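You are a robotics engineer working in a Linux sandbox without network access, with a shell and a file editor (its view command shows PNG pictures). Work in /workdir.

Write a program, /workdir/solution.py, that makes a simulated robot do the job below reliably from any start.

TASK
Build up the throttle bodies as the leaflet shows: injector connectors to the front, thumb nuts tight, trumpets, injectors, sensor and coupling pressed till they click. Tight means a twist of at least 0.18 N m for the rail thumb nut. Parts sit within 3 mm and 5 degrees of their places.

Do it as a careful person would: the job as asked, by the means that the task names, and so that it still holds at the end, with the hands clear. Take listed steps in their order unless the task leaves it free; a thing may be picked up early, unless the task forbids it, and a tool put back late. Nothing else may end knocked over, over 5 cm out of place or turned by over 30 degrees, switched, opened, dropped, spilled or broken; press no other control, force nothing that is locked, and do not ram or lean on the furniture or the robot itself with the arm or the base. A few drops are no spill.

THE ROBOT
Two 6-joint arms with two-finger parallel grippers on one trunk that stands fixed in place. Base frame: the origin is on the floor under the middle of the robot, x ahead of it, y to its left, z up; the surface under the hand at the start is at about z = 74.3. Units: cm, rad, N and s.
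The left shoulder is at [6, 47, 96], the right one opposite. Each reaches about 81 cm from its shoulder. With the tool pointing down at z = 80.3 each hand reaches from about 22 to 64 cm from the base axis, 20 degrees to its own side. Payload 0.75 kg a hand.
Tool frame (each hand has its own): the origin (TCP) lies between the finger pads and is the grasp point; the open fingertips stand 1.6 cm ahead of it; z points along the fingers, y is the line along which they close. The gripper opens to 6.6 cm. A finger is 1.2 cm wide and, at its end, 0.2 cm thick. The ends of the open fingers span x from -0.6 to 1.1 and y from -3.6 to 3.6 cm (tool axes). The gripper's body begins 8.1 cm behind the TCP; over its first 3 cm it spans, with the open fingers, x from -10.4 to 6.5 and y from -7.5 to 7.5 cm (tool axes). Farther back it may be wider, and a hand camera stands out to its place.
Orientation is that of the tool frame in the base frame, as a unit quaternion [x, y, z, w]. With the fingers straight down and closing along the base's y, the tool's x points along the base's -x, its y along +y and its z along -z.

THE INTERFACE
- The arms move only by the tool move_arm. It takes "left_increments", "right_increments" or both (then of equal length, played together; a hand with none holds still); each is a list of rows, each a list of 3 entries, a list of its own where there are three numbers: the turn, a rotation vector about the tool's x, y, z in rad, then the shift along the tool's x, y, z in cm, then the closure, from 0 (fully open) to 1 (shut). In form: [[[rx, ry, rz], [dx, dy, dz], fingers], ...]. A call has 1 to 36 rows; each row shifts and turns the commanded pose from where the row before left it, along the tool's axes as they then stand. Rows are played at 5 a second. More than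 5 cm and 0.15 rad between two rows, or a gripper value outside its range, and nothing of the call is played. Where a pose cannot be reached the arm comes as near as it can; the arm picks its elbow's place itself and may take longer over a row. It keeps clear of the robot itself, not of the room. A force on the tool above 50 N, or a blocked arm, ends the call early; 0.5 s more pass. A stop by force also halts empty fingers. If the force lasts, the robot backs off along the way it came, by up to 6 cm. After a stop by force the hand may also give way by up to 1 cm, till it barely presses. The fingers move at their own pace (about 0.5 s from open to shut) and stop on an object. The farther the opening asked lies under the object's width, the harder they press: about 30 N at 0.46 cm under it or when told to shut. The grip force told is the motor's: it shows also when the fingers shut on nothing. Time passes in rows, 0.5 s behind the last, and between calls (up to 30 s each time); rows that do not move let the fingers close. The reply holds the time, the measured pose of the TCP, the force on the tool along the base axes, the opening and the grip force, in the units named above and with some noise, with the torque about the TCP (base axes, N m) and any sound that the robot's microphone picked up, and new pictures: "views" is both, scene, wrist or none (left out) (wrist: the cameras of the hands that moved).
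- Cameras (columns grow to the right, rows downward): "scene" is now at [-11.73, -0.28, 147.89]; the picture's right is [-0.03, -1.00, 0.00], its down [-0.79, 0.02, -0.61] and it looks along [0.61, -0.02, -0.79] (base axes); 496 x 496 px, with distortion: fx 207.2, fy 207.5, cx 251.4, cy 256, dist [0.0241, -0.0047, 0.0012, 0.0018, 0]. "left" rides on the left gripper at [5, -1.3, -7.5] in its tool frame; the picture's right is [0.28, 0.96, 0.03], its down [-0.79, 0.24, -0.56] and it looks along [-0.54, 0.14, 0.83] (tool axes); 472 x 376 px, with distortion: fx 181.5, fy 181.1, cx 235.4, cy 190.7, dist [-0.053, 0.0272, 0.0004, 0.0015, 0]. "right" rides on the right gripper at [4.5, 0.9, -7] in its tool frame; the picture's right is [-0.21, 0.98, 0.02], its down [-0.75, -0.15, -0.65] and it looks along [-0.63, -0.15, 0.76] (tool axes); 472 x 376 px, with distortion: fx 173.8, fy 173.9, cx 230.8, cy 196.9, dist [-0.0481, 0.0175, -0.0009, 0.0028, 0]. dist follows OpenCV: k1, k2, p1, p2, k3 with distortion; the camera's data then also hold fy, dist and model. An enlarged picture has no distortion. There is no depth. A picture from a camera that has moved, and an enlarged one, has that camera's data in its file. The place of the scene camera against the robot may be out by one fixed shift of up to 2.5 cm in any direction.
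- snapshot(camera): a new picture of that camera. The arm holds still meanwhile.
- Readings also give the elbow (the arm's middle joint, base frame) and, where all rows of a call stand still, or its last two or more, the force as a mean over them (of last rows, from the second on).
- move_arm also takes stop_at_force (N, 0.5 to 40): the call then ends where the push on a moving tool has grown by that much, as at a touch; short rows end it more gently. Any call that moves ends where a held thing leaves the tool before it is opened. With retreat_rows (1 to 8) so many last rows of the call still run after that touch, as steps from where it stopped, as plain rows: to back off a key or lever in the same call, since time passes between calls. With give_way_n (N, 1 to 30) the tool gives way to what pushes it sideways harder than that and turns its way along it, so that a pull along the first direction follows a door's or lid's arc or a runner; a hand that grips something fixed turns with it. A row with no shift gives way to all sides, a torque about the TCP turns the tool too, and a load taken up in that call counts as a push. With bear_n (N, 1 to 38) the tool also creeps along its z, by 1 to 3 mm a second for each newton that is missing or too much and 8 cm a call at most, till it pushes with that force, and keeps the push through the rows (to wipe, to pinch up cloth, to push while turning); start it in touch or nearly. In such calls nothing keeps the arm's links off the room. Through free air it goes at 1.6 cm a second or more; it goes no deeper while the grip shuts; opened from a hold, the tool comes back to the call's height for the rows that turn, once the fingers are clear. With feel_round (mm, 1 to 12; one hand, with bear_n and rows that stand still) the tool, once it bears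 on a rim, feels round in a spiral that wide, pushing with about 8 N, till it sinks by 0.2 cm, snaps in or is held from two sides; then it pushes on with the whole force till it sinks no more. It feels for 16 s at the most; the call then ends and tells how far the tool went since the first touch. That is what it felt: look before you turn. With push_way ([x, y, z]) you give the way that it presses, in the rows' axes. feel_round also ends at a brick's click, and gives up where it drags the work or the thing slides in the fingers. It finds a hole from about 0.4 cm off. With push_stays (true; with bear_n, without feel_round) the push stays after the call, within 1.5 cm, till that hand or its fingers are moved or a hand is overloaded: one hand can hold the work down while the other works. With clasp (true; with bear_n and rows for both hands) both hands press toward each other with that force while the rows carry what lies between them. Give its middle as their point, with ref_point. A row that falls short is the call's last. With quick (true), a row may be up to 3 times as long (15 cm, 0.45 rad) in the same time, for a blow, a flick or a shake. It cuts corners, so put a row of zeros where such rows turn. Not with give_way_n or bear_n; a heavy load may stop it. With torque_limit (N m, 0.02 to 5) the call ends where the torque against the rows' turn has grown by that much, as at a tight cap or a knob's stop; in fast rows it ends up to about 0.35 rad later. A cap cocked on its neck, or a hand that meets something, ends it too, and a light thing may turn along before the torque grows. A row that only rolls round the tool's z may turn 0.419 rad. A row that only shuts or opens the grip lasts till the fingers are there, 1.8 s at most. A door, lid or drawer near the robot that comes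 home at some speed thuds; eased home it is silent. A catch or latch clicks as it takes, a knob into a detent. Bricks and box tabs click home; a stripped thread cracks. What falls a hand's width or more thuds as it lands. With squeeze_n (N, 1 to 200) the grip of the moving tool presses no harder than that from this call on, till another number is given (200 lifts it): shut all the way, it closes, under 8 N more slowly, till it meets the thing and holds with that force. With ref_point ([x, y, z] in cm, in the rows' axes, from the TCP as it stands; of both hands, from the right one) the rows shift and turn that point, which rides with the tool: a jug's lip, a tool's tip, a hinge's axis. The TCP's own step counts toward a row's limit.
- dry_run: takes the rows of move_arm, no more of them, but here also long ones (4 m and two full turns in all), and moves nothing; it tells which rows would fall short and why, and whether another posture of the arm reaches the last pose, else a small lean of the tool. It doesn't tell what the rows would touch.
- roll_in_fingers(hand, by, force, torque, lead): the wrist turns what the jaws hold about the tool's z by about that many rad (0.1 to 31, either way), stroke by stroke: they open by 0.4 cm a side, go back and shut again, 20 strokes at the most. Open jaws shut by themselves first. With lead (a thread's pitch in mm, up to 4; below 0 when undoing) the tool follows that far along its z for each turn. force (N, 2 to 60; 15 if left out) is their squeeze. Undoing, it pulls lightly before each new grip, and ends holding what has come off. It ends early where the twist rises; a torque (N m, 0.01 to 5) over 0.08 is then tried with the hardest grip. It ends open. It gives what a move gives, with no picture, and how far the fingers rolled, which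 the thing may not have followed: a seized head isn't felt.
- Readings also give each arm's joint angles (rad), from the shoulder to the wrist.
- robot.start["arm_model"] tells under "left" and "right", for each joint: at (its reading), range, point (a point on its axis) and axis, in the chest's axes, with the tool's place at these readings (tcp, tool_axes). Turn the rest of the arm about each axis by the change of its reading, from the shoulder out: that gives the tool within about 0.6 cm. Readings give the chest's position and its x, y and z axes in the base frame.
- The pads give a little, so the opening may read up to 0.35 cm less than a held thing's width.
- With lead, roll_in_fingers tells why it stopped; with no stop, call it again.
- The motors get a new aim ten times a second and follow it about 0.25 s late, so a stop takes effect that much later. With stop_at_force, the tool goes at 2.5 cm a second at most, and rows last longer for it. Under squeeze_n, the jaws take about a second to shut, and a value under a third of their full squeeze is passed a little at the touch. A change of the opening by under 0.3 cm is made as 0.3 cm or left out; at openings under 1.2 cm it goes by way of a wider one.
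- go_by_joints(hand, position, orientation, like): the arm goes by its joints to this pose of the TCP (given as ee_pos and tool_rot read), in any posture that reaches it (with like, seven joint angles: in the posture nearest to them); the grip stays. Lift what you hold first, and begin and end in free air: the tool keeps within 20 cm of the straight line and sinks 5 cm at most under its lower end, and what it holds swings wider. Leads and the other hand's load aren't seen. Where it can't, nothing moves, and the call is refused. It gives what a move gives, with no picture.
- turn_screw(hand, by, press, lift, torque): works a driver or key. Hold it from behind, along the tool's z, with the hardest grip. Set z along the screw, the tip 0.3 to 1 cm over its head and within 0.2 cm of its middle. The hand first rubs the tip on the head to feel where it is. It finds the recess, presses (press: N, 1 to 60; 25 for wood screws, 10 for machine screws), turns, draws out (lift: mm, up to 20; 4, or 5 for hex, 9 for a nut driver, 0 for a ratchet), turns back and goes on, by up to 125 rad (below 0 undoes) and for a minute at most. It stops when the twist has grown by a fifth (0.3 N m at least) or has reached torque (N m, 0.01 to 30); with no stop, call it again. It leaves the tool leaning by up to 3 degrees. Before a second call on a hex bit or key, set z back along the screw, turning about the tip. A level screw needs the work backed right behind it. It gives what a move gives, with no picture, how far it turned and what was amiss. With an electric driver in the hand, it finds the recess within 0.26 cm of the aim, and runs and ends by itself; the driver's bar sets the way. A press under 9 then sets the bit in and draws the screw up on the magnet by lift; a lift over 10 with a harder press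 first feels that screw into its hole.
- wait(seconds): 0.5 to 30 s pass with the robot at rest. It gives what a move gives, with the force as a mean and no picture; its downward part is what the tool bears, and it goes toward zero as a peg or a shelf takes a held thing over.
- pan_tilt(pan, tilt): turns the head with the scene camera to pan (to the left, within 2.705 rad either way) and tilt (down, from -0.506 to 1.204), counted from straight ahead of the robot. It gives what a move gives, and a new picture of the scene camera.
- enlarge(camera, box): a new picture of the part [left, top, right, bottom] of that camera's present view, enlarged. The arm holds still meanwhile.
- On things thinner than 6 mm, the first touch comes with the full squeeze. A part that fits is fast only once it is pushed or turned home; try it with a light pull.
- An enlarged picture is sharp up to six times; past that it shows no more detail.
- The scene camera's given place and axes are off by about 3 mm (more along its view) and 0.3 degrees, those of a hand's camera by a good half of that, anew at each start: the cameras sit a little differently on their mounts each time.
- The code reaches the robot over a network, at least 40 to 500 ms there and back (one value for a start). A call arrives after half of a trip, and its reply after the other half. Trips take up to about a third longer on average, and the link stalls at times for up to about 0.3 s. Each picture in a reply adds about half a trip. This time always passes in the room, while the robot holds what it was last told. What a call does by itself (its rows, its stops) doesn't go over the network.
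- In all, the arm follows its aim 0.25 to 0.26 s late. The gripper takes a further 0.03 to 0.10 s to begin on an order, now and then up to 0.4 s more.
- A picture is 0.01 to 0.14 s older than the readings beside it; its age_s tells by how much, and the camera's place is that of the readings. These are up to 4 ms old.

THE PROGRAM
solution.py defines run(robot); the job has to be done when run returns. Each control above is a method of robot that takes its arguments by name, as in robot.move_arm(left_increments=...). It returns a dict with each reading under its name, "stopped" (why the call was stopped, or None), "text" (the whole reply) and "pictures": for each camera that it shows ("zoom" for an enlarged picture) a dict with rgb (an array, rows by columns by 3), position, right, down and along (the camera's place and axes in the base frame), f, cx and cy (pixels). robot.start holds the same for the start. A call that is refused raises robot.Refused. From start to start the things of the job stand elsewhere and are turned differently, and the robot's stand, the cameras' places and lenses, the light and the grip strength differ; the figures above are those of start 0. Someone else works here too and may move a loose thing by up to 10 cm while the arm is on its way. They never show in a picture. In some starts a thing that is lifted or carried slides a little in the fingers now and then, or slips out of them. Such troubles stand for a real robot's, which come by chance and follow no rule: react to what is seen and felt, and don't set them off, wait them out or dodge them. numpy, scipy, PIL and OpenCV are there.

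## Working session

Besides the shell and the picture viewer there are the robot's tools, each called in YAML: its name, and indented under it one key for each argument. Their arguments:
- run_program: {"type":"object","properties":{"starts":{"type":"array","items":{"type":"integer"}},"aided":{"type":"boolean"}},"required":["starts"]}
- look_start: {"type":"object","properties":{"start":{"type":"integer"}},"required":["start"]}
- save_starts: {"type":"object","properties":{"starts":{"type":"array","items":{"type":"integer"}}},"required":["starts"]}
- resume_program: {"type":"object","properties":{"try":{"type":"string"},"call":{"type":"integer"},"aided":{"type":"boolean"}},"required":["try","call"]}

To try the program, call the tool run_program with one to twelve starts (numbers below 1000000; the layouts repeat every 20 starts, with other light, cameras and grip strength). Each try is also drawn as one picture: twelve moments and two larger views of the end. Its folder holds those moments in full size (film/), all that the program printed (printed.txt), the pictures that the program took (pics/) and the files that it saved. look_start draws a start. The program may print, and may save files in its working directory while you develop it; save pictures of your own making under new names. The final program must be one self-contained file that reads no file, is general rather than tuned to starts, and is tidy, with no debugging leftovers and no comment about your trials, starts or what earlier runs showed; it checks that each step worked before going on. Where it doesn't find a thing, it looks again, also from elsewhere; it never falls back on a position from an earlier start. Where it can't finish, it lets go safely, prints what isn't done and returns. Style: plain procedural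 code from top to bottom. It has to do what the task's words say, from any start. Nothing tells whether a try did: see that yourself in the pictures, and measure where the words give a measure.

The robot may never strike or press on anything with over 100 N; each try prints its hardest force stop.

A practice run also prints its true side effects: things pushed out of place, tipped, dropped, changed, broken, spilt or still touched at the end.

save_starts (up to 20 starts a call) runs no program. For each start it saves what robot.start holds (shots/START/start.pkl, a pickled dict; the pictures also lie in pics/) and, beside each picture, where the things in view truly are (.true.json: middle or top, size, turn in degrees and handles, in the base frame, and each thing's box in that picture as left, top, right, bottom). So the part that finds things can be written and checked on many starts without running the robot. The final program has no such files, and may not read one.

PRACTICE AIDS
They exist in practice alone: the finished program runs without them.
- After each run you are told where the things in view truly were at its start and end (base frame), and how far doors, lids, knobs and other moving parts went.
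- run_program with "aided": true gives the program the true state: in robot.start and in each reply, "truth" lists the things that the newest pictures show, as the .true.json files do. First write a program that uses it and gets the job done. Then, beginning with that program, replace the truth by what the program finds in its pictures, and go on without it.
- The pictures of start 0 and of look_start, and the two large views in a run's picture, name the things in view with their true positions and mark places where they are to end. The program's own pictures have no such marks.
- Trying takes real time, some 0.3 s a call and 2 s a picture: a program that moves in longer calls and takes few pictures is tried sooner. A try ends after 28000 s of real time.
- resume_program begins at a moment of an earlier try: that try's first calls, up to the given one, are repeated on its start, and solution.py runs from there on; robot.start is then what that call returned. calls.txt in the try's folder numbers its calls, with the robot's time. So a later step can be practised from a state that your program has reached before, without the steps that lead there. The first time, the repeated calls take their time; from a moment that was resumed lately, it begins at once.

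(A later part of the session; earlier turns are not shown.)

```bash
cd /workdir && cat src/j_run.py; cat dv.py; cat wrap.py
```

```text
# ---------------------------------------------------------------- the job

# The leaflet's steps: each part and the place of its foot on the bank.
STEPS = ([('sensor', (-13.08, 3.0, 2.4))] + [('injector', (x, RAIL_Y, 2.4)) for x in BODY_X]
         + [('rail', (0, -3.28, 6.8)), ('nut', (-11.57, -3.34, 8.8)), ('nut', (11.5, -3.32, 8.8))]
         + [('coupling', (0, -3.33, 8.8))] + [('ring', (x, BODY_Y, 6.3)) for x in BODY_X[::-1]]
         + [(size + ' trumpet', (x, BODY_Y, 7.0)) for size, x in zip(('short', 'long', 'short'), BODY_X[::-1])])


def holder():
    return next((hand for hand in HANDS if job.arms[hand].load), None)


def part_on(kind, seat):
    mounted = [part for part in things_of(kind) if part.seat is not None]
    return next((part for part in mounted if norm((part.seat - seat)[:2, 3]) < 3), None)


def set_aside(part, shunned=(), hands=HANDS):
    """Takes a part to a free place; if it is hemmed in, the nearest neighbour that may be in the hand's way instead."""
    if not holder():
        goals, place = free_goals(part, shunned, hands), centre_of(part)[:2]
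        best = plan(part, goals)
        if best.cost == np.inf:
            best = plan(part, tow_goals(part) if part.kind == 'ring' else goals, far=True)
            if best.cost < np.inf and part.kind == 'ring':
                return tow(best)
        lane = place + np.arange(15)[:, None] * unit(shoulder(nearest_hand(place))[:2] - place)
        zone = cKDTree(np.vstack([lane + 6 * way for way in circle(6, 4)]))
        for other in sorted(loose_parts(), key=lambda thing: norm(footprint(thing) - place, axis=1).min()):
            if best.cost == np.inf and other is not part and distance(zone, footprint(other), 4) < 4:
                shunned, hands = [*shunned, zone.data], HANDS
                best = plan(other, free_goals(other, shunned))
        if best.cost == np.inf:
            raise Trouble(f'no hand gets hold of the {part.kind}')
        pick(best)
    put_down(holder(), shunned, hands)


def bring_bank():
    """One round of drawing the bank to where both hands reach all its seats; tells whether it stands there."""
    survey(PARTS)
    if job.middle is None:
        job.middle = np.percentile([centre_of(thing)[1] for thing in job.things], (0, 100)).mean()
    if len(bank_path(0)) < 5:
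        return True
    delay, swept, blockers = slide_plan()
    if blockers or holder():
        set_aside(max(blockers, key=lambda part: shape_of(part.kind).centre[2], default=None), swept)
    else:
        slide_bank(delay)
    return False


def bring_part(parts, seat):
    """Brings the handiest of some parts to a seat; if no grasp serves for that, nearer to a hand that could fit it."""
    part, goals, goal = parts[0], seat_goals(parts[0].kind, seat), None
    if not holder():
        best = min((plan(some, goals) for some in parts), key=lambda option: option.cost)
        if best.cost < np.inf:
            pick(best)
    if holder() and job.arms[holder()].load.kind == part.kind:
        goal = best_goal(holder(), goals)
    if goal is None:
        set_aside(part, hands=fitting_hands(part, goals) or HANDS)
    else:
        insert(holder(), inverse(job.bank.pose) @ goal)


def bring_ring(rings, seat):
    """Brings the handiest ring to a neck, or else nearer to a hand that reaches the neck."""
    hands = neck_hands(seat)
    if not holder():
        best = min((plan(ring, [(ring.pose, 0)], hands) for ring in rings), key=lambda option: option.cost)
        if best.cost < np.inf:
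            pick(best)
    if holder() in hands and job.arms[holder()].load.kind == 'ring':
        place_ring(holder(), seat)
    else:
        set_aside(min(rings, key=lambda ring: norm(centre_of(ring) - shoulder(hands[-1]))), hands=hands)


def mount(kind, seat):
    """One round of work on a seat; tells whether its part is home."""
    part = part_on(kind, seat)
    if part is None or job.shaken:
        survey()
    if len(bank_path(0)) > 12 and loose_parts('rail'):
        bring_bank()
        return False
    if part is None:
        if not loose_parts(kind):
            survey([kind])
        if not loose_parts(kind):
            raise Trouble(f'no {kind} is to be found')
        (bring_ring if kind == 'ring' else bring_part)(loose_parts(kind), seat)
        return False
    if kind == 'ring':
        return check_ring(part, seat)
    if job.fastened and kind != 'injector':
        return True
    felt = (part.seat - seat)[2, 3]
    hand, axes = inspect(part, seat)
    height, tilt = (part.seat - seat)[2, 3], np.arccos(min(part.seat[2, 2], 1))
    spin = abs(bearing(part.seat[:, 0])) if kind == 'injector' else 0
    if kind == 'rail' and job.efforts < 3:
        return max(felt, height) < 0.8 and not job.efforts or ease_rail(part, seat)
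    if job.fastened and spin < 4.5 * DEG:
        return True
    if job.fastened and job.stuck:
        print(f'The {kind} has clicked home {spin / DEG:.0f} degrees askew and cannot be pulled off.')
        return True
    if job.efforts > 5 and height < 0.4 and spin < 4.5 * DEG:
        print(f'No click was heard, but the {kind} is pressed fully down.')
        return True
    if job.fastened or kind == 'rail' or height > PARTS[kind].entered + 0.2 or tilt > 12 * DEG or spin > 25 * DEG:
        bring_part([part], seat)
    elif kind == 'nut':
        return tighten(hand, seat)
    else:
        push_home(hand, axes, part, seat)
    return False


def recover(hand):
    """After a mishap: lets go of whatever is not safely held, and takes the hand up into free air."""
    arm = job.arms[hand]
    if tool_pose(hand)[2, 3] > job.table + 24 and arm.load is None:
        return anchor(hand)
    relax(hand)
    if arm.load and arm.load.seat is None:
        try:
            see_load(hand)
        except Trouble:
            if finger_gap(hand) > 0.5:
                put_down(hand)
            else:
                forget(arm.load)
            arm.load = None
    else:
        arm.load, squeeze = None, finger_gap(hand) - OPEN * (1 - arm.closure)
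        set_fingers(hand, finger_gap(hand) + 1.5 * np.sign(squeeze) * (abs(squeeze) > 0.15))
    glide(hand, raised(hand, tool_pose(hand), np.clip(job.table + 18 - tool_pose(hand)[2, 3], 1, 8)))
    anchor(hand)


def persist(step, *arguments, rounds=14):
    """Repeats a round of work until it is done, recovering from mishaps; tells whether it got done."""
    for _ in range(rounds):
        try:
            if step(*arguments):
                return True
        except (Trouble, job.robot.Refused) as trouble:
            print(f'Trying again: {trouble}')
            job.shaken = True
            for hand in HANDS:
                try:
                    recover(hand)
                except (Trouble, job.robot.Refused) as trouble:
                    print(f'While recovering: {trouble}')
    return False


def prepare():
    """Finds the bank and calibrates the arms on it."""
    clear_view()
    job.bank = Record(kind='bank', pose=find_bank(table_views()), seat=np.eye(4))
    job.things = [job.bank]
    calibrate()
    return True


def build(kind, place):
    seat, job.fastened, job.stuck = shift(*np.array(place) * job.scale), False, False
    if not persist(mount, kind, seat):
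        return False
    part_on(kind, seat).seat = seat
    return True


def stand_back():
    """Sets down whatever is still held and takes both hands away."""
    if holder():
        put_down(holder())
    for hand in HANDS:
        park(hand)
    return True


def run(robot):
    set_up(robot)
    undone = list(STEPS)
    if persist(prepare, rounds=3) and persist(bring_bank):
        while undone and build(*undone[0]):
            undone.pop(0)
    if job.things:
        persist(stand_back, rounds=3)
    print('Not mounted: ' + ', '.join(kind for kind, _ in undone) if undone else 'All parts are mounted.')
"""dev helpers: logging robot wrapper, drawing, truth"""
import os; os.environ['OMP_NUM_THREADS']='1'
import lib, pickle, time, re, copy
from lib import *
from mont import mont
cv2.setNumThreads(1)
np.set_printoptions(suppress=True,precision=2,linewidth=200)
NAMES={'throttle body bank':'bank','air pressure sensor':'sensor','green injector':'injector','fuel rail':'rail','rail thumb nut':'nut','fuel coupling':'coupling','trumpet seal ring':'ring','short intake trumpet':'short trumpet','long intake trumpet':'long trumpet'}
def start_no(): return int(re.search(r'start(\d+)',os.getcwd()).group(1))
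def draw(pic,items,up=2,spacing=3):
    im=cv2.resize(pic.rgb[:,:,::-1],None,fx=up,fy=up,interpolation=cv2.INTER_CUBIC)
    for it,(shape,pose) in enumerate(items):
        for u,v in (edge_samples(pic,shape,pose,spacing)[1]+.5)*up-.5: cv2.circle(im,(int(round(u*8)),int(round(v*8))),4,[(0,255,0),(255,0,255),(255,255,0)][it%3],-1,cv2.LINE_AA,3)
    return im
def slim(p): return Record(**{**vars(p),'maps':{},'screens':[]})
def state(): return copy.deepcopy({k:v for k,v in vars(job).items() if k not in('robot','shapes')})
def restore(st,robot=None):
    vars(job).clear(); vars(job).update(copy.deepcopy(st),shapes={},robot=robot)
def true_pose_of(t,scale):
    k=NAMES[t['name']]; c=np.array(t['centre'],float); old=job.scale; job.scale=scale; sh=shape_of(k); job.scale=old
    return shift(*c)@turn(z=t.get('yaw',0)*DEG)@shift(*-sh.centre)
LOG=dict(pics=[],states={},n=0,ims=[])
class Spy:
    def __init__(s,r,n0=0): s.r=r; s.start=r.start; s.Refused=r.Refused; LOG['n']=n0; s.truth=None
    def __getattr__(s,k):
        def f(**kw):
            LOG['n']+=1; r=getattr(s.r,k)(**kw)
            if r.get('truth'): s.truth=r['truth']
            ex={a:b for a,b in r.items() if a not in KEYS and not re.match('(left|right)_|.*allow|.*times; it',a)}
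            if ex or r.get('stopped'): note('EVENT',k,ex,r.get('stopped') or '')
            return r
        return f
KEYS={'stopped','text','t','pictures','truth','chest position','chest axes','head pan, tilt'}
def callers(n=3):
    import traceback
    return [f.name for f in traceback.extract_stack() if f.filename.endswith('lib.py') and f.name not in('command','follow','persist','build','<genexpr>','<listcomp>','<lambda>')][-n:]
def note(*a):
    TRACE.write(f"{LOG['n']} "+' '.join(map(str,a))+'\n'); TRACE.flush()
def spy_track():
    t0=lib.match
    def t(pic,kind,guesses,*a,**k):
        p,q=t0(pic,kind,guesses,*a,**k); sh=shape_of(kind); c=apply(guesses[0],sh.centre); who=(callers(1) or ['-'])[0]
        if who=='still_there' and q>SURE or who=='identify' and q<SURE-.05: return p,q
        if who=='identify': note('SEE',who,kind,apply(p,sh.centre).round(1),'up',p[2,2].round(1),'q',np.round(q,2)); return p,q
        note('SEE',who,pic.camera[0],kind,step_of(p@inverse(guesses[0]),c)*[1,1,1,57.3,57.3,57.3],'q',np.round(q,2))
        if who=='inspect': P=inverse(job.bank.pose)@p; note('SITS',kind,P[:3,3],np.degrees(P[:2,2]).round(1),np.degrees(bearing(P[:,0])).round(1))
        rec=Record(n=LOG['n'],pic=slim(pic),kind=kind,guesses=guesses,pose=p,gap=finger_gap(pic.camera) if pic.camera in HANDS else 0,tool=tool_pose(pic.camera) if pic.camera in HANDS else None,things=[(x.kind,x.pose) for x in job.things if any(x.pose is b for a_,b in pic.screens)],args=(a,k),scale=job.scale,greys=job.greys,who=who,q=q)
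        pickle.dump(rec,open(f"m{LOG['n']:04d}.pkl",'wb'))
        im=draw(pic,[(sh,p)],1,7); cv2.imwrite(f"v{LOG['n']:04d}.jpg",im if pic.camera=='scene' else im[::-1,::-1]); return p,q
    lib.match=t
def mark(name): LOG['states'][name]=(LOG['n'],state()); note('MARK',name); dump()
def dump(): pickle.dump(LOG,open('log.pkl','wb'))
def status(h,ref=None,tag=''):
    a=job.arms[h]; P=tool_pose(h)@inverse(a.grasp)
    print(tag,LOG['n'],step_of(P@inverse(ref),ref[:3,3])*[1,1,1,57.3,57.3,57.3],'F',np.round(job.reply.get(h+'_mean force',job.reply[h+'_contact_force'])),'gap',finger_gap(h),((a.aim-read_joints(h))*1000).round())
def from_truth(o):
    b=o['bank']; G=job.bank.pose@inverse(true_pose_of(b,job.scale)); job.bank.seat=np.eye(4); job.things=[job.bank]
    for t in o['truth']:
        k=NAMES.get(t['name'])
        if k and k!='bank':
            P=true_pose_of(t,job.scale)
            if t.get('tilt',0)>60: P=P@shift(z=1.7)@turn(y=np.pi/2)@shift(z=-1.7)
            job.things.append(Record(kind=k,pose=G@P,seat=None))
    R=[t.pose for t in job.things if t.kind in('sensor','injector')]
    job.things.append(Record(kind='rack',pose=frame(R[0][:3,:3],np.mean([r[:3,3] for r in R],0)-[0,0,.6]),seat=None))
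def of(k): return [t for t in job.things if t.kind==k]
def spy_moves(names=('creep',),full=False):
    p0=lib.play
    def p(rows,**k):
        try: p0(rows,**k)
        finally:
            import traceback
            fn=callers()
            for h in rows:
                a=job.arms[h]; P=tool_pose(h)@inverse(a.grasp) if a.load else tool_pose(h)@shift(*FINGERTIP)
                if job.bank: P=inverse(job.bank.pose)@P
                LOG.setdefault('q',[]).append((LOG['n'],h,fn[-3:],a.aim.copy(),read_joints(h),np.r_[job.reply.get(h+'_mean force',job.reply[h+'_contact_force']),job.reply[h+'_torque']]))
                tilt=np.degrees(np.arcsin(np.clip(P[:2,2],-1,1)))
                TRACE.write(f"{LOG['n']} t{job.reply['t']:.0f} {'>'.join(fn[-3:])} {h[0]} {a.load.kind if a.load else '-'} p{P[:3,3]} tilt{tilt.round(1)} yaw{np.degrees(bearing(P[:,0])):.1f} F{np.round(job.reply.get(h+'_mean force',job.reply[h+'_contact_force'])).astype(int)} gap{finger_gap(h)} g{job.reply[h+'_gripper_force']} T{job.reply[h+'_torque'][2]} {job.reply.get('heard') or ''}\n"); TRACE.flush()
    lib.play=p
    global TRACE; TRACE=open('trace.txt','w'); lib.print=lambda *a:note('PRINT',*a)
def resume(robot,run,name):
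    n,st=pickle.load(open(f'/workdir/runs/{run}/log.pkl','rb'))['states'][name]; robot=Spy(robot,n); restore(st,robot); job.reply={**job.reply,**robot.start}; spy_track(); spy_moves(); return robot
def whole(robot,first=-2,last=99):
    t0=time.time()
    if first<-1:
        spy_track(); spy_moves(); robot=Spy(robot); lib.set_up(robot); lib.persist(lib.prepare,rounds=3); mark('-2')
    if first<0:
        if not lib.persist(lib.bring_bank): print('BANK FAILED'); last=-1
        mark('-1')
    for k,(kind,place) in enumerate(STEPS):
        if first<=k<=last:
            ok=lib.build(kind,place); mark(str(k))
            if not ok: print('FAILED',k,kind); break
    lib.persist(lib.stand_back,rounds=3)
    print('done',LOG['n'],'real',round(time.time()-t0),'cpu',round(time.process_time()))
import sys; sys.path.insert(0,'/workdir')
from dv import *
def run(robot): whole(robot)
```

```bash
cd /workdir && cat src/g_plan.py; cat ed.py; cat tr.sh cl.sh; grep -n MARK runs/063_start345/trace.txt runs/063_start348/trace.txt
```

```text
# ---------------------------------------------------------------- planning

# Per part: the height at which it is gripped; how far the fingertips reach past that; its width there; the opening
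# that clears it; how far above its seat it first meets the bank; and below what height it has entered.
PARTS = {
    'sensor': Record(grip=2.4, bite=0.7, width=2.2, opening=3.4, entry=1.2, entered=0.8),
    'injector': Record(grip=4.9, bite=0.5, width=1.25, opening=2.4, entry=1.2, entered=0.8),
    'rail': Record(grip=1.4, bite=0.8, width=2.0, opening=3.2, entry=3.6, entered=2.6),
    'nut': Record(grip=1.0, bite=0.55, width=2.55, opening=3.8, entry=1.6, entered=1.25),
    'coupling': Record(grip=1.5, bite=0.7, width=1.8, opening=3.0, entry=1.2, entered=1.0),
    'ring': Record(grip=0.4, bite=0.25, width=4.6, opening=0.9, entry=0, entered=0),
    'short trumpet': Record(grip=3.85, bite=1.0, width=5.5, opening=6.6, entry=1.0, entered=0.7),
    'long trumpet': Record(grip=6.05, bite=1.0, width=5.5, opening=6.6, entry=1.0, entered=0.7),
}
NIPPLE = Record(grip=2.7, bite=0.4, width=0.8, opening=2.4, entry=0)
STEM = Record(grip=5.15, bite=0.45, width=1.25, opening=2.4, entry=1.2)
TUBE = Record(grip=1.6, bite=0.8, width=4.6, opening=6.6, entry=0)
BELLY = Record(grip=1.8, bite=0.5, width=4.6, opening=5.8, entry=0)
NECK = 1.7
TABLE_SIDE = 62  # how far the table surely reaches to either side of the middle of the laid-out parts


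def hand_shape(gap):
    """The hand behind its fingers' ends, roughly."""
    key = 'hand', round(gap, 1)
    if key not in job.shapes:
        blocks = [box((-2.6, 2.8), (side * (gap / 2 + 0.3), side * (gap / 2 + 2.3)), (-8, -3), 'k') for side in (1, -1)]
        blocks += [box((-3, 3), (-7.5, 7.5), (-10, -8.1), 'k'), box((-10.4, -3), (-2.6, 2.6), (-12, -8.1), 'k'),
                   box((3.3, 7), (-3, 3), (-10, -6.8), 'k'), box((-3, 3), (-3, 3), (-23, -10), 'k')]
        job.shapes[key] = make_shape([], blocks, mesh=2.0)
    return job.shapes[key]


def surroundings(*left_out):
    """A search tree of the skins of all things but these."""
    return cKDTree(np.vstack([apply(thing.pose, shape_of(thing.kind).cloud) for thing in job.things
                              if not any(thing is other for other in left_out)]))


def distance(tree, points, limit=2.5):
    return min(limit, tree.query(points, distance_upper_bound=limit)[0].min())


def deck_room(hand, points):
    """How far points keep from the robot's deck."""
    x, _, z = (points - shoulder(hand)).T
    return np.maximum(x - 13.5, z + 12).min()


def clearance(hand, pose, gap, tree, load=None):
    """How much room the hand has to spare: to the things, the table and the robot's deck."""
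    fingers, body = apply(pose, finger_shape(round(gap, 1)).cloud[::5]), apply(pose, hand_shape(gap).cloud)
    if load is not None:
        fingers = np.vstack([fingers, apply(pose, load)])
    return min(distance(tree, fingers), distance(tree, body, 3.3) - 0.8, body[:, 2].min() - job.table - 0.6,
               deck_room(hand, np.vstack([fingers, body])) - 0.8)


def raised(hand, pose, height):
    """The pose so much higher, and drawn in if the arm would not reach that."""
    wrist = apply(pose, (0, 0, -HAND_LENGTH)) + height * UP - shoulder(hand)
    excess = norm(wrist[:2]) - np.sqrt(max((STRETCH + 0.4) ** 2 - wrist[2] ** 2, 0))
    return shift(*-max(excess, 0) * unit(wrist[:2]), height) @ pose


def travel(hand, pose):
    """Takes the hand and its load to a pose: up, over whatever lies between, and down."""
    arm, start = job.arms[hand], tool_pose(hand)
    tree, gap = surroundings(arm.load), max(finger_gap(hand), OPEN * (1 - arm.closure))
    load = apply(inverse(arm.grasp), shape_of(arm.load.kind).cloud[::8]) if arm.load else None
    for top in pose[2, 3] + np.arange(2, 24, 2):
        rise, fall = ([joints_for(hand, raised(hand, end, height))
                       for height in np.linspace(0, max(top - end[2, 3], 0), int(max(top - end[2, 3], 0) / 2.5 + 1.9))]
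                      for end in (start, pose))
        across = np.linspace(rise[-1], fall[-1], int(max(abs(fall[-1] - rise[-1]) * (24, 24, 16, 10, 10, 9))) + 2)
        if all(clearance(hand, true_pose(hand, joints, job.errors[hand]), gap, tree, load) > 2.3 for joints in across):
            break
    follow(hand, np.clip(rise[1:] + list(across) + fall[::-1], LOWEST - 0.1, HIGHEST + 0.02), pace=4.5)
    if arm.load:
        arm.load.pose = held_pose(hand)


def park(hand):
    if norm(step_of(inverse(rest_pose(hand)) @ tool_pose(hand))[:3]) > 4:
        travel(hand, rest_pose(hand))


def grasps(part, data, most_lean):
    """Ways to hold a part, as tool poses in its frame."""
    up = part.pose[2, :3]
    if data is PARTS['rail']:
        turns = [shift(x=x * job.scale) @ turn(z=way) for x, way in product((-2.2, 2.2), (0, np.pi)) if up[2] > 0.7]
    elif abs(up[2]) < 0.7:
        turns = [turn(z=bearing(up) + roll * DEG) @ turn(y=np.pi / 2) @ turn(z=way)
                 for way, roll in product((0, np.pi), range(-45, 46, 15) if data is BELLY else [0])]
    else:
        turns = [turn(x=np.pi * (up[2] < 0)) @ turn(z=way * DEG) for way in range(0, 360, 15)]
    foot = apply(part.pose, shape_of(part.kind).cloud)[:, 2].min()
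    tips = FINGERTIP + np.array(list(product((-0.5, 0.5), (-data.opening / 2, data.opening / 2), [0])))
    for axes, lean in product(turns, range(-16, most_lean + 1, 8)):
        grasp = shift(z=data.grip * job.scale) @ axes @ pointing(0, lean * DEG) @ shift(*(data.bite * UP - FINGERTIP))
        yield shift(*up * max(0, foot + 0.15 - apply(part.pose @ grasp, tips)[:, 2].min())) @ grasp


def posture_cost(hand, pose, gap, tree, known):
    """How awkward a tool pose is; infinite where the arm cannot take it."""
    key = hand, gap, (pose.round(2) + 0.0).tobytes()
    if key not in known:
        known[key] = np.inf
        if pose[2, 2] < -0.45 and reachable(hand, pose) and reachable(hand, shift(z=3) @ pose):
            room = clearance(hand, pose, gap, tree)
            if room > 0.25:
                span = norm(apply(pose, (0, 0, -HAND_LENGTH)) - shoulder(hand))
                known[key] = (0.6 / min(room, 1.5) ** 2 + max(0, span - 55.5) ** 2 / 5 + 5.5 * (1 + pose[2, 2])
                              + (joints_for(hand, pose)[5] / 5) ** 2 + 0.15 * (pose[2, 0] > 0.05) + 8 * abs(pose[2, 1]))
    return known[key]


def grip_data(part, far):
    """Where a part is to be gripped.

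    To be righted or fetched from afar, the rail may be taken by its nipple and a lying trumpet aslant round its belly.
    A trumpet that stands on its bell is taken by its tube. An injector in its socket is taken high by its stem, since
    fingers that shut on its shoulder may make it click.
    """
    if 'trumpet' in part.kind and part.pose[2, 2] < (0.7 if far else -0.7):
        return TUBE if part.pose[2, 2] < -0.7 else BELLY
    if part.kind == 'injector' and part.seat is not None:
        return STEM
    return NIPPLE if part.kind == 'rail' and far else PARTS[part.kind]


def plan(part, goals, hands=HANDS, far=False):
    """The cheapest hand and grasp that take a part to one of these (pose, cost) goals; the cost may be infinite."""
    data, tree, known = grip_data(part, far), surroundings(part), {}
    best, opening = Record(cost=np.inf), max(data.opening, data.width)
    options = [(posture_cost(hand, part.pose @ grasp, opening, tree, known), hand, grasp)
               for hand, grasp in product(hands, grasps(part, data, 16 if part.kind == 'ring' and not far else 56))]
    for (cost, hand, grasp), (goal, extra) in product(sorted(options, key=lambda option: option[0]), goals):
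        if cost + extra + 0.3 < best.cost:
            total = cost + extra + posture_cost(hand, goal @ grasp, opening - 0.4, tree, known)
            if total < best.cost:
                best = Record(part=part, data=data, hand=hand, grasp=grasp, goal=goal, cost=total)
    return best


def best_goal(hand, goals):
    """The goal that a hand's load is most easily taken to, or None. It is a little more lenient than a plan."""
    arm, tree = job.arms[hand], surroundings(job.arms[hand].load)
    costs = [extra + min(posture_cost(hand, shift(z=rise) @ goal @ arm.grasp, finger_gap(hand) + wider, tree, {})
                         for rise, wider in ((0.3, 0), (-0.2, 0.9))) for goal, extra in goals]
    return goals[np.argmin(costs)][0] if min(costs, default=np.inf) < np.inf else None


def fitting_hands(part, goals):
    """The hands that could take a part to one of some goals, if it lay ready for them."""
    data, tree = PARTS[part.kind], surroundings(part)
    poses = [goal @ grasp for (goal, _), grasp in product(goals, grasps(part, data, 48))]
    return [hand for hand in HANDS if any(posture_cost(hand, pose, data.opening, tree, {}) < np.inf for pose in poses)]


def seat_goals(kind, seat):
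    """The poses in which a part may be set on its seat. An injector that faces wrongly has to be set again.

    A peg, which cannot be stood on the table to be gripped anew, goes in a little aslant if need be.
    """
    spins = range(0, 360, 180 if kind == 'rail' else 30)
    slants = [(0, 0)] + list(7 * DEG * circle(1, 1)) * (kind in PEGS)
    return [(job.bank.pose @ seat @ turn(*slant) @ turn(z=spin * DEG),
             6 * (kind == 'injector' and spin != 0) + 12 * any(slant)) for slant, spin in product(slants, spins)]


def free_goals(part, shunned=(), hands=HANDS):
    """Free places on the table near a part and some hands: upright if that can be, else lying ready to be righted."""
    rests = [pose for pose in resting_poses(part.kind, job.table) if pose[2, 2] < 0.9 or part.kind not in PEGS]
    rests = [max(rests, key=lambda pose: pose[2, 2]), min(rests, key=lambda pose: abs(pose[2, 2]))]
    tree, place, goals = surroundings(part), centre_of(part)[:2], []
    data = NIPPLE if part.kind == 'rail' else PARTS[part.kind]
    ground, lane = cKDTree(tree.data[::3, :2]), cKDTree(np.vstack([swept_by([job.bank.pose]), *shunned]))
    inverted = part.pose[2, 2] < -0.7
    for rest in rests[:1] if part.pose[2, 2] > 0.7 or part.kind in PEGS else rests[1:] if inverted else rests:
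        lying, some = rest[2, 2] < 0.9, []
        if lying and abs(part.pose[2, 2]) < 0.7:
            rest = rest @ turn(z=bearing(rest[2]) - bearing(part.pose[2]))
        ways = sorted(grasps(Record(kind=part.kind, pose=rest), data, 48), key=lambda way: way[2, 2]) if lying else []
        righting = ways[:2] + ways[-2:] if inverted else ways[:2]
        for x, y, spin in product(range(27, 60, 4), range(-58, 59, 4), range(0, 360, 30)):
            pose, hand = shift(x, y) @ turn(z=spin * DEG) @ rest, nearest_hand((x, y), hands)
            outline, span = apply(pose, shape_of(part.kind).cloud[::60])[:, :2], norm(shoulder(hand)[:2] - (x, y))
            handy = 28 < span < 63 and abs(y - job.middle) < TABLE_SIDE
            if handy and distance(ground, outline, 4) > 3.5 and distance(lane, outline, 6) > 5:
                cost = norm(place - (x, y)) / 30 + ((span - 43) / 20) ** 2
                cost += max(56, span, norm(shoulder(nearest_hand(place))[:2] - (x, y))) - 56
                cost += sum(4 + min(15, posture_cost(hand, pose @ way, data.opening, tree, {})) for way in righting)
                some.append((pose, cost))
        goals += sorted(some, key=lambda goal: goal[1])[:72]
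    rolls = range(0, 360, 30) if inverted else [0]
    return [(pose @ turn(z=roll * DEG), cost) for pose, cost in goals for roll in rolls]


def tow_goals(part):
    """The places a hand's breadth nearer to a shoulder to which a part has a free way over the table."""
    tree, cloud, goals = surroundings(part), apply(part.pose, shape_of(part.kind).cloud[::20]), []
    line = (shoulder(nearest_hand(centre_of(part))) - centre_of(part))[:2]
    for way, length in product(circle(12, 3), (7, 12)):
        step = np.r_[length * way, 0]
        gain = norm(line) - norm(line - step[:2])
        if gain > 3 and all(distance(tree, cloud + k / 5 * step) > 0.4 * k for k in range(1, 6)):
            goals.append((shift(*step) @ part.pose, 3 - gain / 4))
    return goals


import glob,re
def setdef(name,new,after=None):
    """replace a top-level def (or add after another one)"""
    for p in sorted(glob.glob('/workdir/src/*.py')):
        s=open(p).read(); m=re.search(r'^def %s\(.*?(?=^\S|\Z)'%(after or name),s.replace('\ndef ','\ndef '),re.S|re.M) if False else None
        i=s.find('\ndef %s('%(after or name))
        if i<0: continue
        m=re.search(r'\n\n\n(?=\S)',s[i:]); j=i+m.start() if m else len(s.rstrip('\n'))
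        new=new.strip('\n')
        s=s[:j]+'\n\n\n'+new+s[j:] if after else s[:i]+'\n'+new+s[j:] if new else s[:i-2]+s[j:]
        open(p,'w').write(s); return
    raise SystemExit('no def '+(after or name))
def sub(a,b):
    hits=[p for p in glob.glob('/workdir/src/*.py') if a in open(p).read()]
    assert len(hits)==1 and open(hits[0]).read().count(a)==1,(a,hits)
    s=open(hits[0]).read(); open(hits[0],'w').write(s.replace(a,b))
#!/bin/sh
# tr.sh run from to [grep -v pattern]
awk -v a=$2 -v b=$3 '$1>=a && $1<=b' /workdir/runs/$1/trace.txt | grep -Ev "${4:-XXXX}" | sed -E 's/bring_part>//;s/settle>creep/sc/;s/ t[0-9]+ / /;s/\[ +/[/g;s/ +/ /g;s/ \]/]/g;s/tilt//;s/set_fingers/sf/;s/lower>creep/lo/;s/mount>//' | cut -c1-140
#!/bin/sh
# cl.sh run from to : compact call list
awk -v a=$2 -v b=$3 '$1>=a && $1<=b {k=$4; if(k=="enlarge") printf "%s ", $1; else if(k=="go_by_joints") printf "[G] "; else printf "."}' /workdir/runs/$1/calls.txt; echo
runs/063_start345/trace.txt:22:56 MARK -2
runs/063_start345/trace.txt:144:184 MARK -1
runs/063_start345/trace.txt:186:220 MARK 0
runs/063_start345/trace.txt:257:279 MARK 1
runs/063_start345/trace.txt:323:350 MARK 2
runs/063_start345/trace.txt:376:402 MARK 3
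runs/063_start345/trace.txt:427:458 MARK 4
runs/063_start345/trace.txt:499:531 MARK 5
runs/063_start345/trace.txt:614:646 MARK 6
runs/063_start345/trace.txt:652:685 MARK 7
runs/063_start345/trace.txt:709:746 MARK 8
runs/063_start345/trace.txt:757:791 MARK 9
runs/063_start345/trace.txt:806:836 MARK 10
runs/063_start345/trace.txt:848:874 MARK 11
runs/063_start345/trace.txt:909:924 MARK 12
runs/063_start345/trace.txt:950:965 MARK 13
runs/063_start348/trace.txt:22:57 MARK -2
runs/063_start348/trace.txt:155:193 MARK -1
runs/063_start348/trace.txt:200:232 MARK 0
runs/063_start348/trace.txt:257:284 MARK 1
runs/063_start348/trace.txt:312:340 MARK 2
runs/063_start348/trace.txt:381:402 MARK 3
runs/063_start348/trace.txt:430:456 MARK 4
runs/063_start348/trace.txt:584:609 MARK 5
runs/063_start348/trace.txt:685:711 MARK 6
runs/063_start348/trace.txt:744:772 MARK 7
runs/063_start348/trace.txt:788:817 MARK 8
runs/063_start348/trace.txt:830:858 MARK 9
runs/063_start348/trace.txt:878:899 MARK 10
runs/063_start348/trace.txt:1013:1028 MARK 11
runs/063_start348/trace.txt:1074:1091 MARK 12
runs/063_start348/trace.txt:1146:1151 MARK 13
```

```bash
cd /workdir && cat t106.py; python3 t106.py 063 | cut -c1-200 | head -60
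```

```text
import glob,re,sys
for f in sorted(glob.glob(f'runs/{sys.argv[1]}_*/trace.txt')):
    out=[]; on=False; prev=''
    for l in open(f):
        on=on and 'MARK 3' not in l or 'MARK 0' in l
        if on and 'SITS' in l: S=[float(x) for x in re.search(r'\[(.*?)\]',l)[1].split()]; sat=int(l.split()[0])
        if on and re.search('(push_home|grip)>set_fingers',l) and 'S' in vars() and int(l.split()[0])-sat in range(20):
            g=lambda l:[float(x) for x in re.search(r'p\[(.*?)\]',l)[1].split()]
            a,b=g(prev),g(l)
            if abs(a[0]-S[0])<2: out.append('%s z%.2f>%.2f m%.2f F%s%s |'%(l.split()[3],a[2]-S[2],b[2]-S[2],((a[0]-b[0])**2+(a[1]-b[1])**2)**.5,','.join(re.search(r'F\[(.*?)\]',prev)[1].split()),' SNAP'*('snap' in l)))
        if ' p[' in l: prev=l
    print(f[14:17],*out); sat=-99
314 r z4.54>4.52 m0.02 F0,0,3 | r z4.47>4.47 m0.01 F0,2,2 | r z4.53>4.53 m0.00 F-5,-9,0 | l z4.52>4.52 m0.01 F-2,0,2 |
315 r z4.43>4.42 m0.04 F0,-2,2 | r z4.22>4.21 m0.02 F-2,-2,1 | l z4.42>4.42 m0.02 F1,-1,3 |
317 r z4.49>4.47 m0.11 F0,-1,3 | r z4.57>4.53 m0.11 F0,0,3 | r z4.37>4.33 m0.05 F-3,-6,1 |
340 r z4.52>4.49 m0.02 F0,-1,3 | r z4.40>4.41 m0.03 F2,4,-4 | l z4.40>4.39 m0.03 F0,-1,2 |
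341 r z4.62>4.58 m0.03 F1,1,3 | r z4.34>4.35 m0.12 F0,1,2 | r z4.48>4.48 m0.02 F-1,-4,1 |
342 r z4.62>4.62 m0.04 F0,0,3 | r z4.57>4.56 m0.03 F-2,-2,2 | r z4.44>4.39 m0.08 F-3,-5,1 | l z4.57>4.47 m0.04 F1,-2,3 |
343 r z4.53>4.53 m0.08 F-2,-1,2 | r z4.39>4.39 m0.04 F-1,-2,2 | l z4.20>4.25 m0.04 F2,-4,-3 |
344 r z4.47>4.42 m0.11 F0,0,2 | r z4.37>4.41 m0.04 F0,-1,-6 | l z4.40>4.40 m0.00 F-2,4,2 |
345 r z4.24>4.23 m0.01 F-1,-1,2 | r z4.43>4.40 m0.12 F0,1,2 SNAP | l z4.10>4.13 m0.03 F4,-6,-3 |
346 r z4.04>4.04 m0.01 F-2,-1,2 | r z4.28>4.20 m0.03 F1,2,3 | r z3.81>3.78 m0.05 F-3,-7,1 | l z4.09>4.09 m0.00 F-4,9,0 |
347 r z4.26>4.27 m0.04 F0,0,2 | r z4.38>4.28 m0.08 F1,1,3 | r z4.46>4.43 m0.11 F-1,-3,2 | l z4.27>4.39 m0.09 F-4,8,1 SNAP |
348 r z4.44>4.43 m0.01 F1,3,3 | r z4.27>4.26 m0.04 F-2,-4,2 | l z4.20>4.23 m0.06 F-1,2,-5 |
```

```bash
cd /workdir && for r in runs/063_* runs/054_*; do echo -n "$r: "; awk '/MARK 0/{on=1} /MARK 3/{on=0} on && /SITS injector/{printf "%s ", $NF}' $r/trace.txt; echo; done; ./tr.sh 063_start345 279 350 | cut -c1-130 | head -80
```

```text
runs/063_start314: -1.0 -1.0 4.2 -0.1 90.5 -1.6 -1.3 
runs/063_start315: -1.0 1.3 -2.5 0.1 -0.6 -0.6 
runs/063_start317: -19.4 0.5 -14.6 -0.9 0.9 -0.8 
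runs/063_start340: -11.8 -0.4 -16.5 0.2 -5.2 0.1 
runs/063_start341: 13.9 1.2 -2.4 -0.2 -0.4 0.3 
runs/063_start342: -12.6 0.4 -0.4 2.2 -0.0 -0.2 -0.2 
runs/063_start343: 2.4 2.1 -18.6 -1.0 -0.3 -0.8 
runs/063_start344: -11.4 0.6 1.5 0.2 -0.9 -1.2 
runs/063_start345: -14.8 0.9 -25.4 -24.9 -0.0 -0.1 
runs/063_start346: -13.6 0.8 3.5 1.2 -142.8 -1.1 0.6 
runs/063_start347: -25.9 0.8 0.3 -1.3 -1.0 -1.3 -2.1 
runs/063_start348: 3.0 -1.0 -1.1 -0.9 0.7 0.7 
runs/054_start262: -14.6 -0.4 0.4 -0.1 1.8 2.0 
runs/054_start267: -13.2 1.3 -5.9 1.8 -2.5 -2.1 
runs/054_start268: -13.8 1.2 -16.3 -1.7 7.5 6.9 -9.2 -1.1 -2.4 1.0 -0.2 
runs/054_start270: -0.6 0.4 -1.4 2.2 -2.6 1.0 
runs/054_start272: -11.8 0.1 2.9 1.7 -0.9 1.4 
runs/054_start273: -16.8 1.3 -2.5 2.5 88.7 0.6 0.5 
runs/054_start276: 0.1 -1.6 0.6 -2.8 -1.0 1.5 
runs/054_start277: -23.9 -0.5 0.4 2.4 -2.4 0.2 
runs/054_start280: 5.4 -1.2 -1.4 1.4 11.8 0.7 
runs/054_start285: -16.1 0.5 -8.6 1.2 -4.2 -0.1 
runs/054_start286: -13.5 0.6 -64.1 0.3 -0.4 -148.3 -5.4 0.2 
runs/054_start291: 0.2 1.1 0.8 0.4 102.2 -25.1 0.1 1.4 
279 SEE inspect r injector [-0.02 -0.06 -1.72 0.19 0.32 15.67] q 0.78
279 SITS injector [7. -3.22 2.15] [0. 0.4] 0.9
279 MARK 1
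281 survey>park>travel r - p[52.6 10.46 25.14] [0.2 0.2] yaw-106.5 F[1 0 4] gap5.48 g0.1 T0.01 
284 SEE bank_in s bank [0.58 -0.13 0.01 -0.03 0. -0.38] q 0.68
285 pick>grip>travel l - p[-29.97 21.93 9.71] [4.8 7.] yaw-127.6 F[-1 1 3] gap4.54 g0.0 T-0.05 
286 SEE see_loose l injector [-0.18 0.35 -0.21 0.45 -0.23 -2.68] q 0.75
287 grip>sc l - p[-30.33 21.66 7.47] [4.8 5.1] yaw-130.9 F[-7 2 1] gap2.43 g0.0 T0.01 
288 grip>sc l - p[-30.21 22.19 7.53] [5.1 6.5] yaw-131.0 F[0 1 3] gap2.43 g0.1 T0.04 
289 grip>sc l - p[-30.45 22.12 5.56] [4.4 5.8] yaw-130.6 F[-5 2 2] gap2.43 g0.0 T-0.01 
290 grip>sc l - p[-30.47 22.17 5.31] [4.1 5.9] yaw-130.6 F[-3 3 2] gap2.43 g0.0 T-0.04 
291 grip>sc l - p[-30.15 22.15 5.8] [5.2 5.8] yaw-130.9 F[11 -4 -3] gap2.43 g0.0 T-0.06 
292 grip>sc l - p[-30.21 22.22 4.99] [4.4 6.] yaw-130.9 F[-3 1 3] gap2.43 g0.0 T-0.02 
293 grip>sc l - p[-30.06 22.35 4.64] [4.6 6.2] yaw-130.9 F[1 -1 4] gap2.43 g0.0 T-0.04 
294 grip>sc l - p[-30.1 22.29 4.34] [4.6 6.] yaw-130.9 F[-2 1 2] gap2.43 g0.0 T0.01 
295 pick>grip>sf l - p[-30.04 22.21 4.32] [4.8 5.8] yaw-130.6 F[-4 2 2] gap0.73 g32.9 T-0.04 
296 pick>creep l injector p[-30.34 21.96 2.58] [0.4 -0.1] yaw4.3 F[5 -1 -4] gap0.7 g33.2 T-0.04 
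297 SEE see_load l injector [0.03 -0.15 -0.14 1.13 -0.26 2.66] q 0.79
298 insert>line_up>travel l injector p[-0.11 -3.27 5.81] [-0.6 -0.5] yaw-0.0 F[1 -2 3] gap0.7 g33.0 T0.04 
299 SEE see_bank l bank [-0.03 -0.03 -0.03 -0.02 -0.11 -0.16] q 0.62
300 SEE see_load l injector [-0.05 0.07 0.09 -1.11 -0.14 -1.01] q 0.78
301 dab>sc l injector p[-0.08 -3.01 3.7] [-1.7 -1.1] yaw0.2 F[0 0 3] gap0.7 g32.8 T0.0 
302 dab>sc l injector p[-0.09 -3.29 3.68] [-1.9 -0.9] yaw0.0 F[4 -9 -2] gap0.7 g33.1 T0.0 
303 dab>sc l injector p[-0.11 -3.27 3.98] [-1.7 -1.] yaw0.0 F[5 -10 -3] gap0.7 g33.0 T-0.01 
304 dab>sc l injector p[-0.08 -3.31 3.99] [-1.8 -0.9] yaw0.1 F[0 0 -4] gap0.7 g33.2 T0.03 
305 dab>sc l injector p[0.15 -3.2 4.] [-2.7 -1.1] yaw-0.1 F[3 -10 -2] gap0.7 g33.2 T0.0 
306 dab>sc l injector p[0.07 -3.26 4.] [-2.5 -1.] yaw-0.1 F[4 -6 -4] gap0.7 g32.8 T0.02 
307 dab>lo l injector p[-0.17 -3.26 3.84] [-1.7 -1.] yaw0.1 F[-4 11 0] gap0.7 g32.9 T0.03 
308 dab>lo l injector p[0.21 -3.08 3.86] [-2.6 -1.5] yaw-0.1 F[0 -2 3] gap0.7 g32.9 T-0.06 
309 dab>lo l injector p[0.07 -3.15 3.59] [-2.3 -1.3] yaw-0.1 F[1 -2 3] gap0.7 g33.3 T-0.01 
310 dab>lo l injector p[-0.08 -3.21 3.24] [-2.1 -1.] yaw0.1 F[-2 7 2] gap0.7 g33.4 T0.0 
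311 dab>lo l injector p[-0.06 -3.2 3.22] [-2.1 -1.] yaw0.1 F[-3 8 6] gap0.7 g32.6 T-0.04 
312 dab>lo l injector p[0.06 -3.07 3.06] [-2.3 -1.1] yaw0.1 F[-2 8 8] gap0.7 g33.1 T0.03 
313 dab>lo l injector p[-0.1 -3.21 2.37] [-1.7 -1.] yaw0.1 F[-3 9 5] gap0.7 g32.6 T0.0 
314 insert>dab>relax l injector p[-0.1 -3.19 2.38] [-1.7 -1.] yaw-0.0 F[4 -9 4] gap0.7 g33.0 T0.02 
315 SEE see_load l injector [0.06 -0.16 -0.03 -3.16 -1.7 0.47] q 0.8
316 insert>draw_off>relax l injector p[0.2 -3.04 2.38] [-4.7 -2.9] yaw0.3 F[2 -4 2] gap0.7 g33.0 T-0.02 
317 insert>draw_off>sf l - p[-0.23 -3.16 6.37] [7.2 5.6] yaw-136.6 F[-1 3 -1] gap2.4 g0.1 T-0.02 
318 insert>draw_off>creep l - p[-0.41 -3.29 9.69] [7.6 5.9] yaw-136.5 F[2 -4 -4] gap2.4 g0.1 T0.0 
320 hover>park>travel l - p[-64.28 2.7 25.58] [-0.1 0.6] yaw-66.4 F[1 0 4] gap2.4 g0.0 T0.01 
322 inspect>hover>travel r - p[0.51 -3.3 11.17] [-1.3 1.] yaw-22.5 F[2 1 3] gap5.48 g0.1 T0.0 
323 SEE see_bank r bank [0.08 -0.01 -0.02 0.16 -0.02 0.07] q 0.68
324 SEE inspect r injector [0.23 0.12 -1.55 5.25 1.88 -25.87] q 0.83
324 SITS injector [-0.12 -3.18 2.28] [0.1 0.3] -25.4
325 pick>grip>travel r - p[0.18 -3.16 11.5] [-1.4 0.4] yaw-86.1 F[0 -1 2] gap4.48 g0.0 T0.02 
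326 SEE see_loose r injector [0.01 -0.3 0.09 0.31 -0.3 -0.61] q 0.76
327 grip>sc r - p[0.27 -3.12 9.74] [-0.6 -0.] yaw-86.1 F[0 0 2] gap2.38 g0.1 T-0.01 
328 grip>sc r - p[0.28 -3.12 7.91] [0.3 -0.5] yaw-86.1 F[-1 -4 0] gap2.38 g0.1 T0.01 
329 grip>sc r - p[0.21 -3.16 6.91] [0.3 -0.4] yaw-85.9 F[1 2 3] gap2.38 g0.1 T-0.02 
330 grip>sc r - p[0.24 -3.16 6.71] [0.5 -0.7] yaw-85.8 F[0 1 2] gap2.38 g0.2 T-0.02 
331 EVENT move_arm {'heard': 'snap'} 
331 pick>grip>sf r - p[0.13 -3.2 6.68] [0.5 -0.6] yaw-85.6 F[-1 -1 2] gap0.73 g33.1 T0.11 snap
332 pick>creep r injector p[0.74 -3.55 2.51] [-0.9 0.6] yaw-25.8 F[10 20 -17] gap0.73 g33.3 T0.09 
333 pick>creep r injector p[0.81 -3.7 2.39] [-0.7 0.8] yaw-26.0 F[0 1 12] gap0.73 g33.1 T0.0 
334 pick>draw_off>relax r injector p[0.82 -3.72 2.39] [-0.8 0.9] yaw-26.1 F[0 0 2] gap0.73 g33.1 T-0.03 
335 pick>draw_off>sf r - p[0.68 -3.75 6.7] [1.6 -1.5] yaw-85.8 F[0 0 -1] gap2.43 g0.0 T-0.02 
336 pick>draw_off>creep r - p[0.81 -3.7 9.94] [0.6 -0.7] yaw-85.5 F[1 0 -4] gap2.43 g0.1 T-0.04 
336 PRINT Trying again: the injector does not come off its seat
338 recover>relax r - p[0.86 -3.61 10.02] [0.6 -0.7] yaw-85.7 F[-1 -1 -2] gap2.43 g0.0 T-0.02 
339 recover>sf r - p[0.86 -3.61 10.02] [0.6 -0.7] yaw-85.7 F[-1 -2 -2] gap2.43 g0.0 T-0.02 
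340 recover>glide r - p[0.85 -3.52 16.52] [0.6 -1.] yaw-85.8 F[0 -1 -4] gap2.43 g0.0 T-0.02 
343 survey>park>travel r - p[52.43 10.1 25.57] [0.2 0.2] yaw-106.4 F[2 -1 3] gap2.43 g0.1 T0.04 
346 SEE bank_in s bank [-0.06 -0.71 0.01 -0.02 0. 1.] q 0.69
348 inspect>hover>travel r - p[0.43 -3.16 11.28] [-1.5 0.9] yaw-23.7 F[1 2 4] gap5.51 g0.0 T0.01 
349 SEE see_bank r bank [0.09 -0.02 0.02 -0.04 -0.04 -0.08] q 0.69
350 SEE inspect r injector [0.04 0.11 -1.68 0.31 0.22 0.54] q 0.83
350 SITS injector [-0.13 -3.18 2.19] [0.4 0.6] -24.9
350 PRINT The injector has clicked home 25 degrees askew and cannot be pulled off.
350 MARK 2
```

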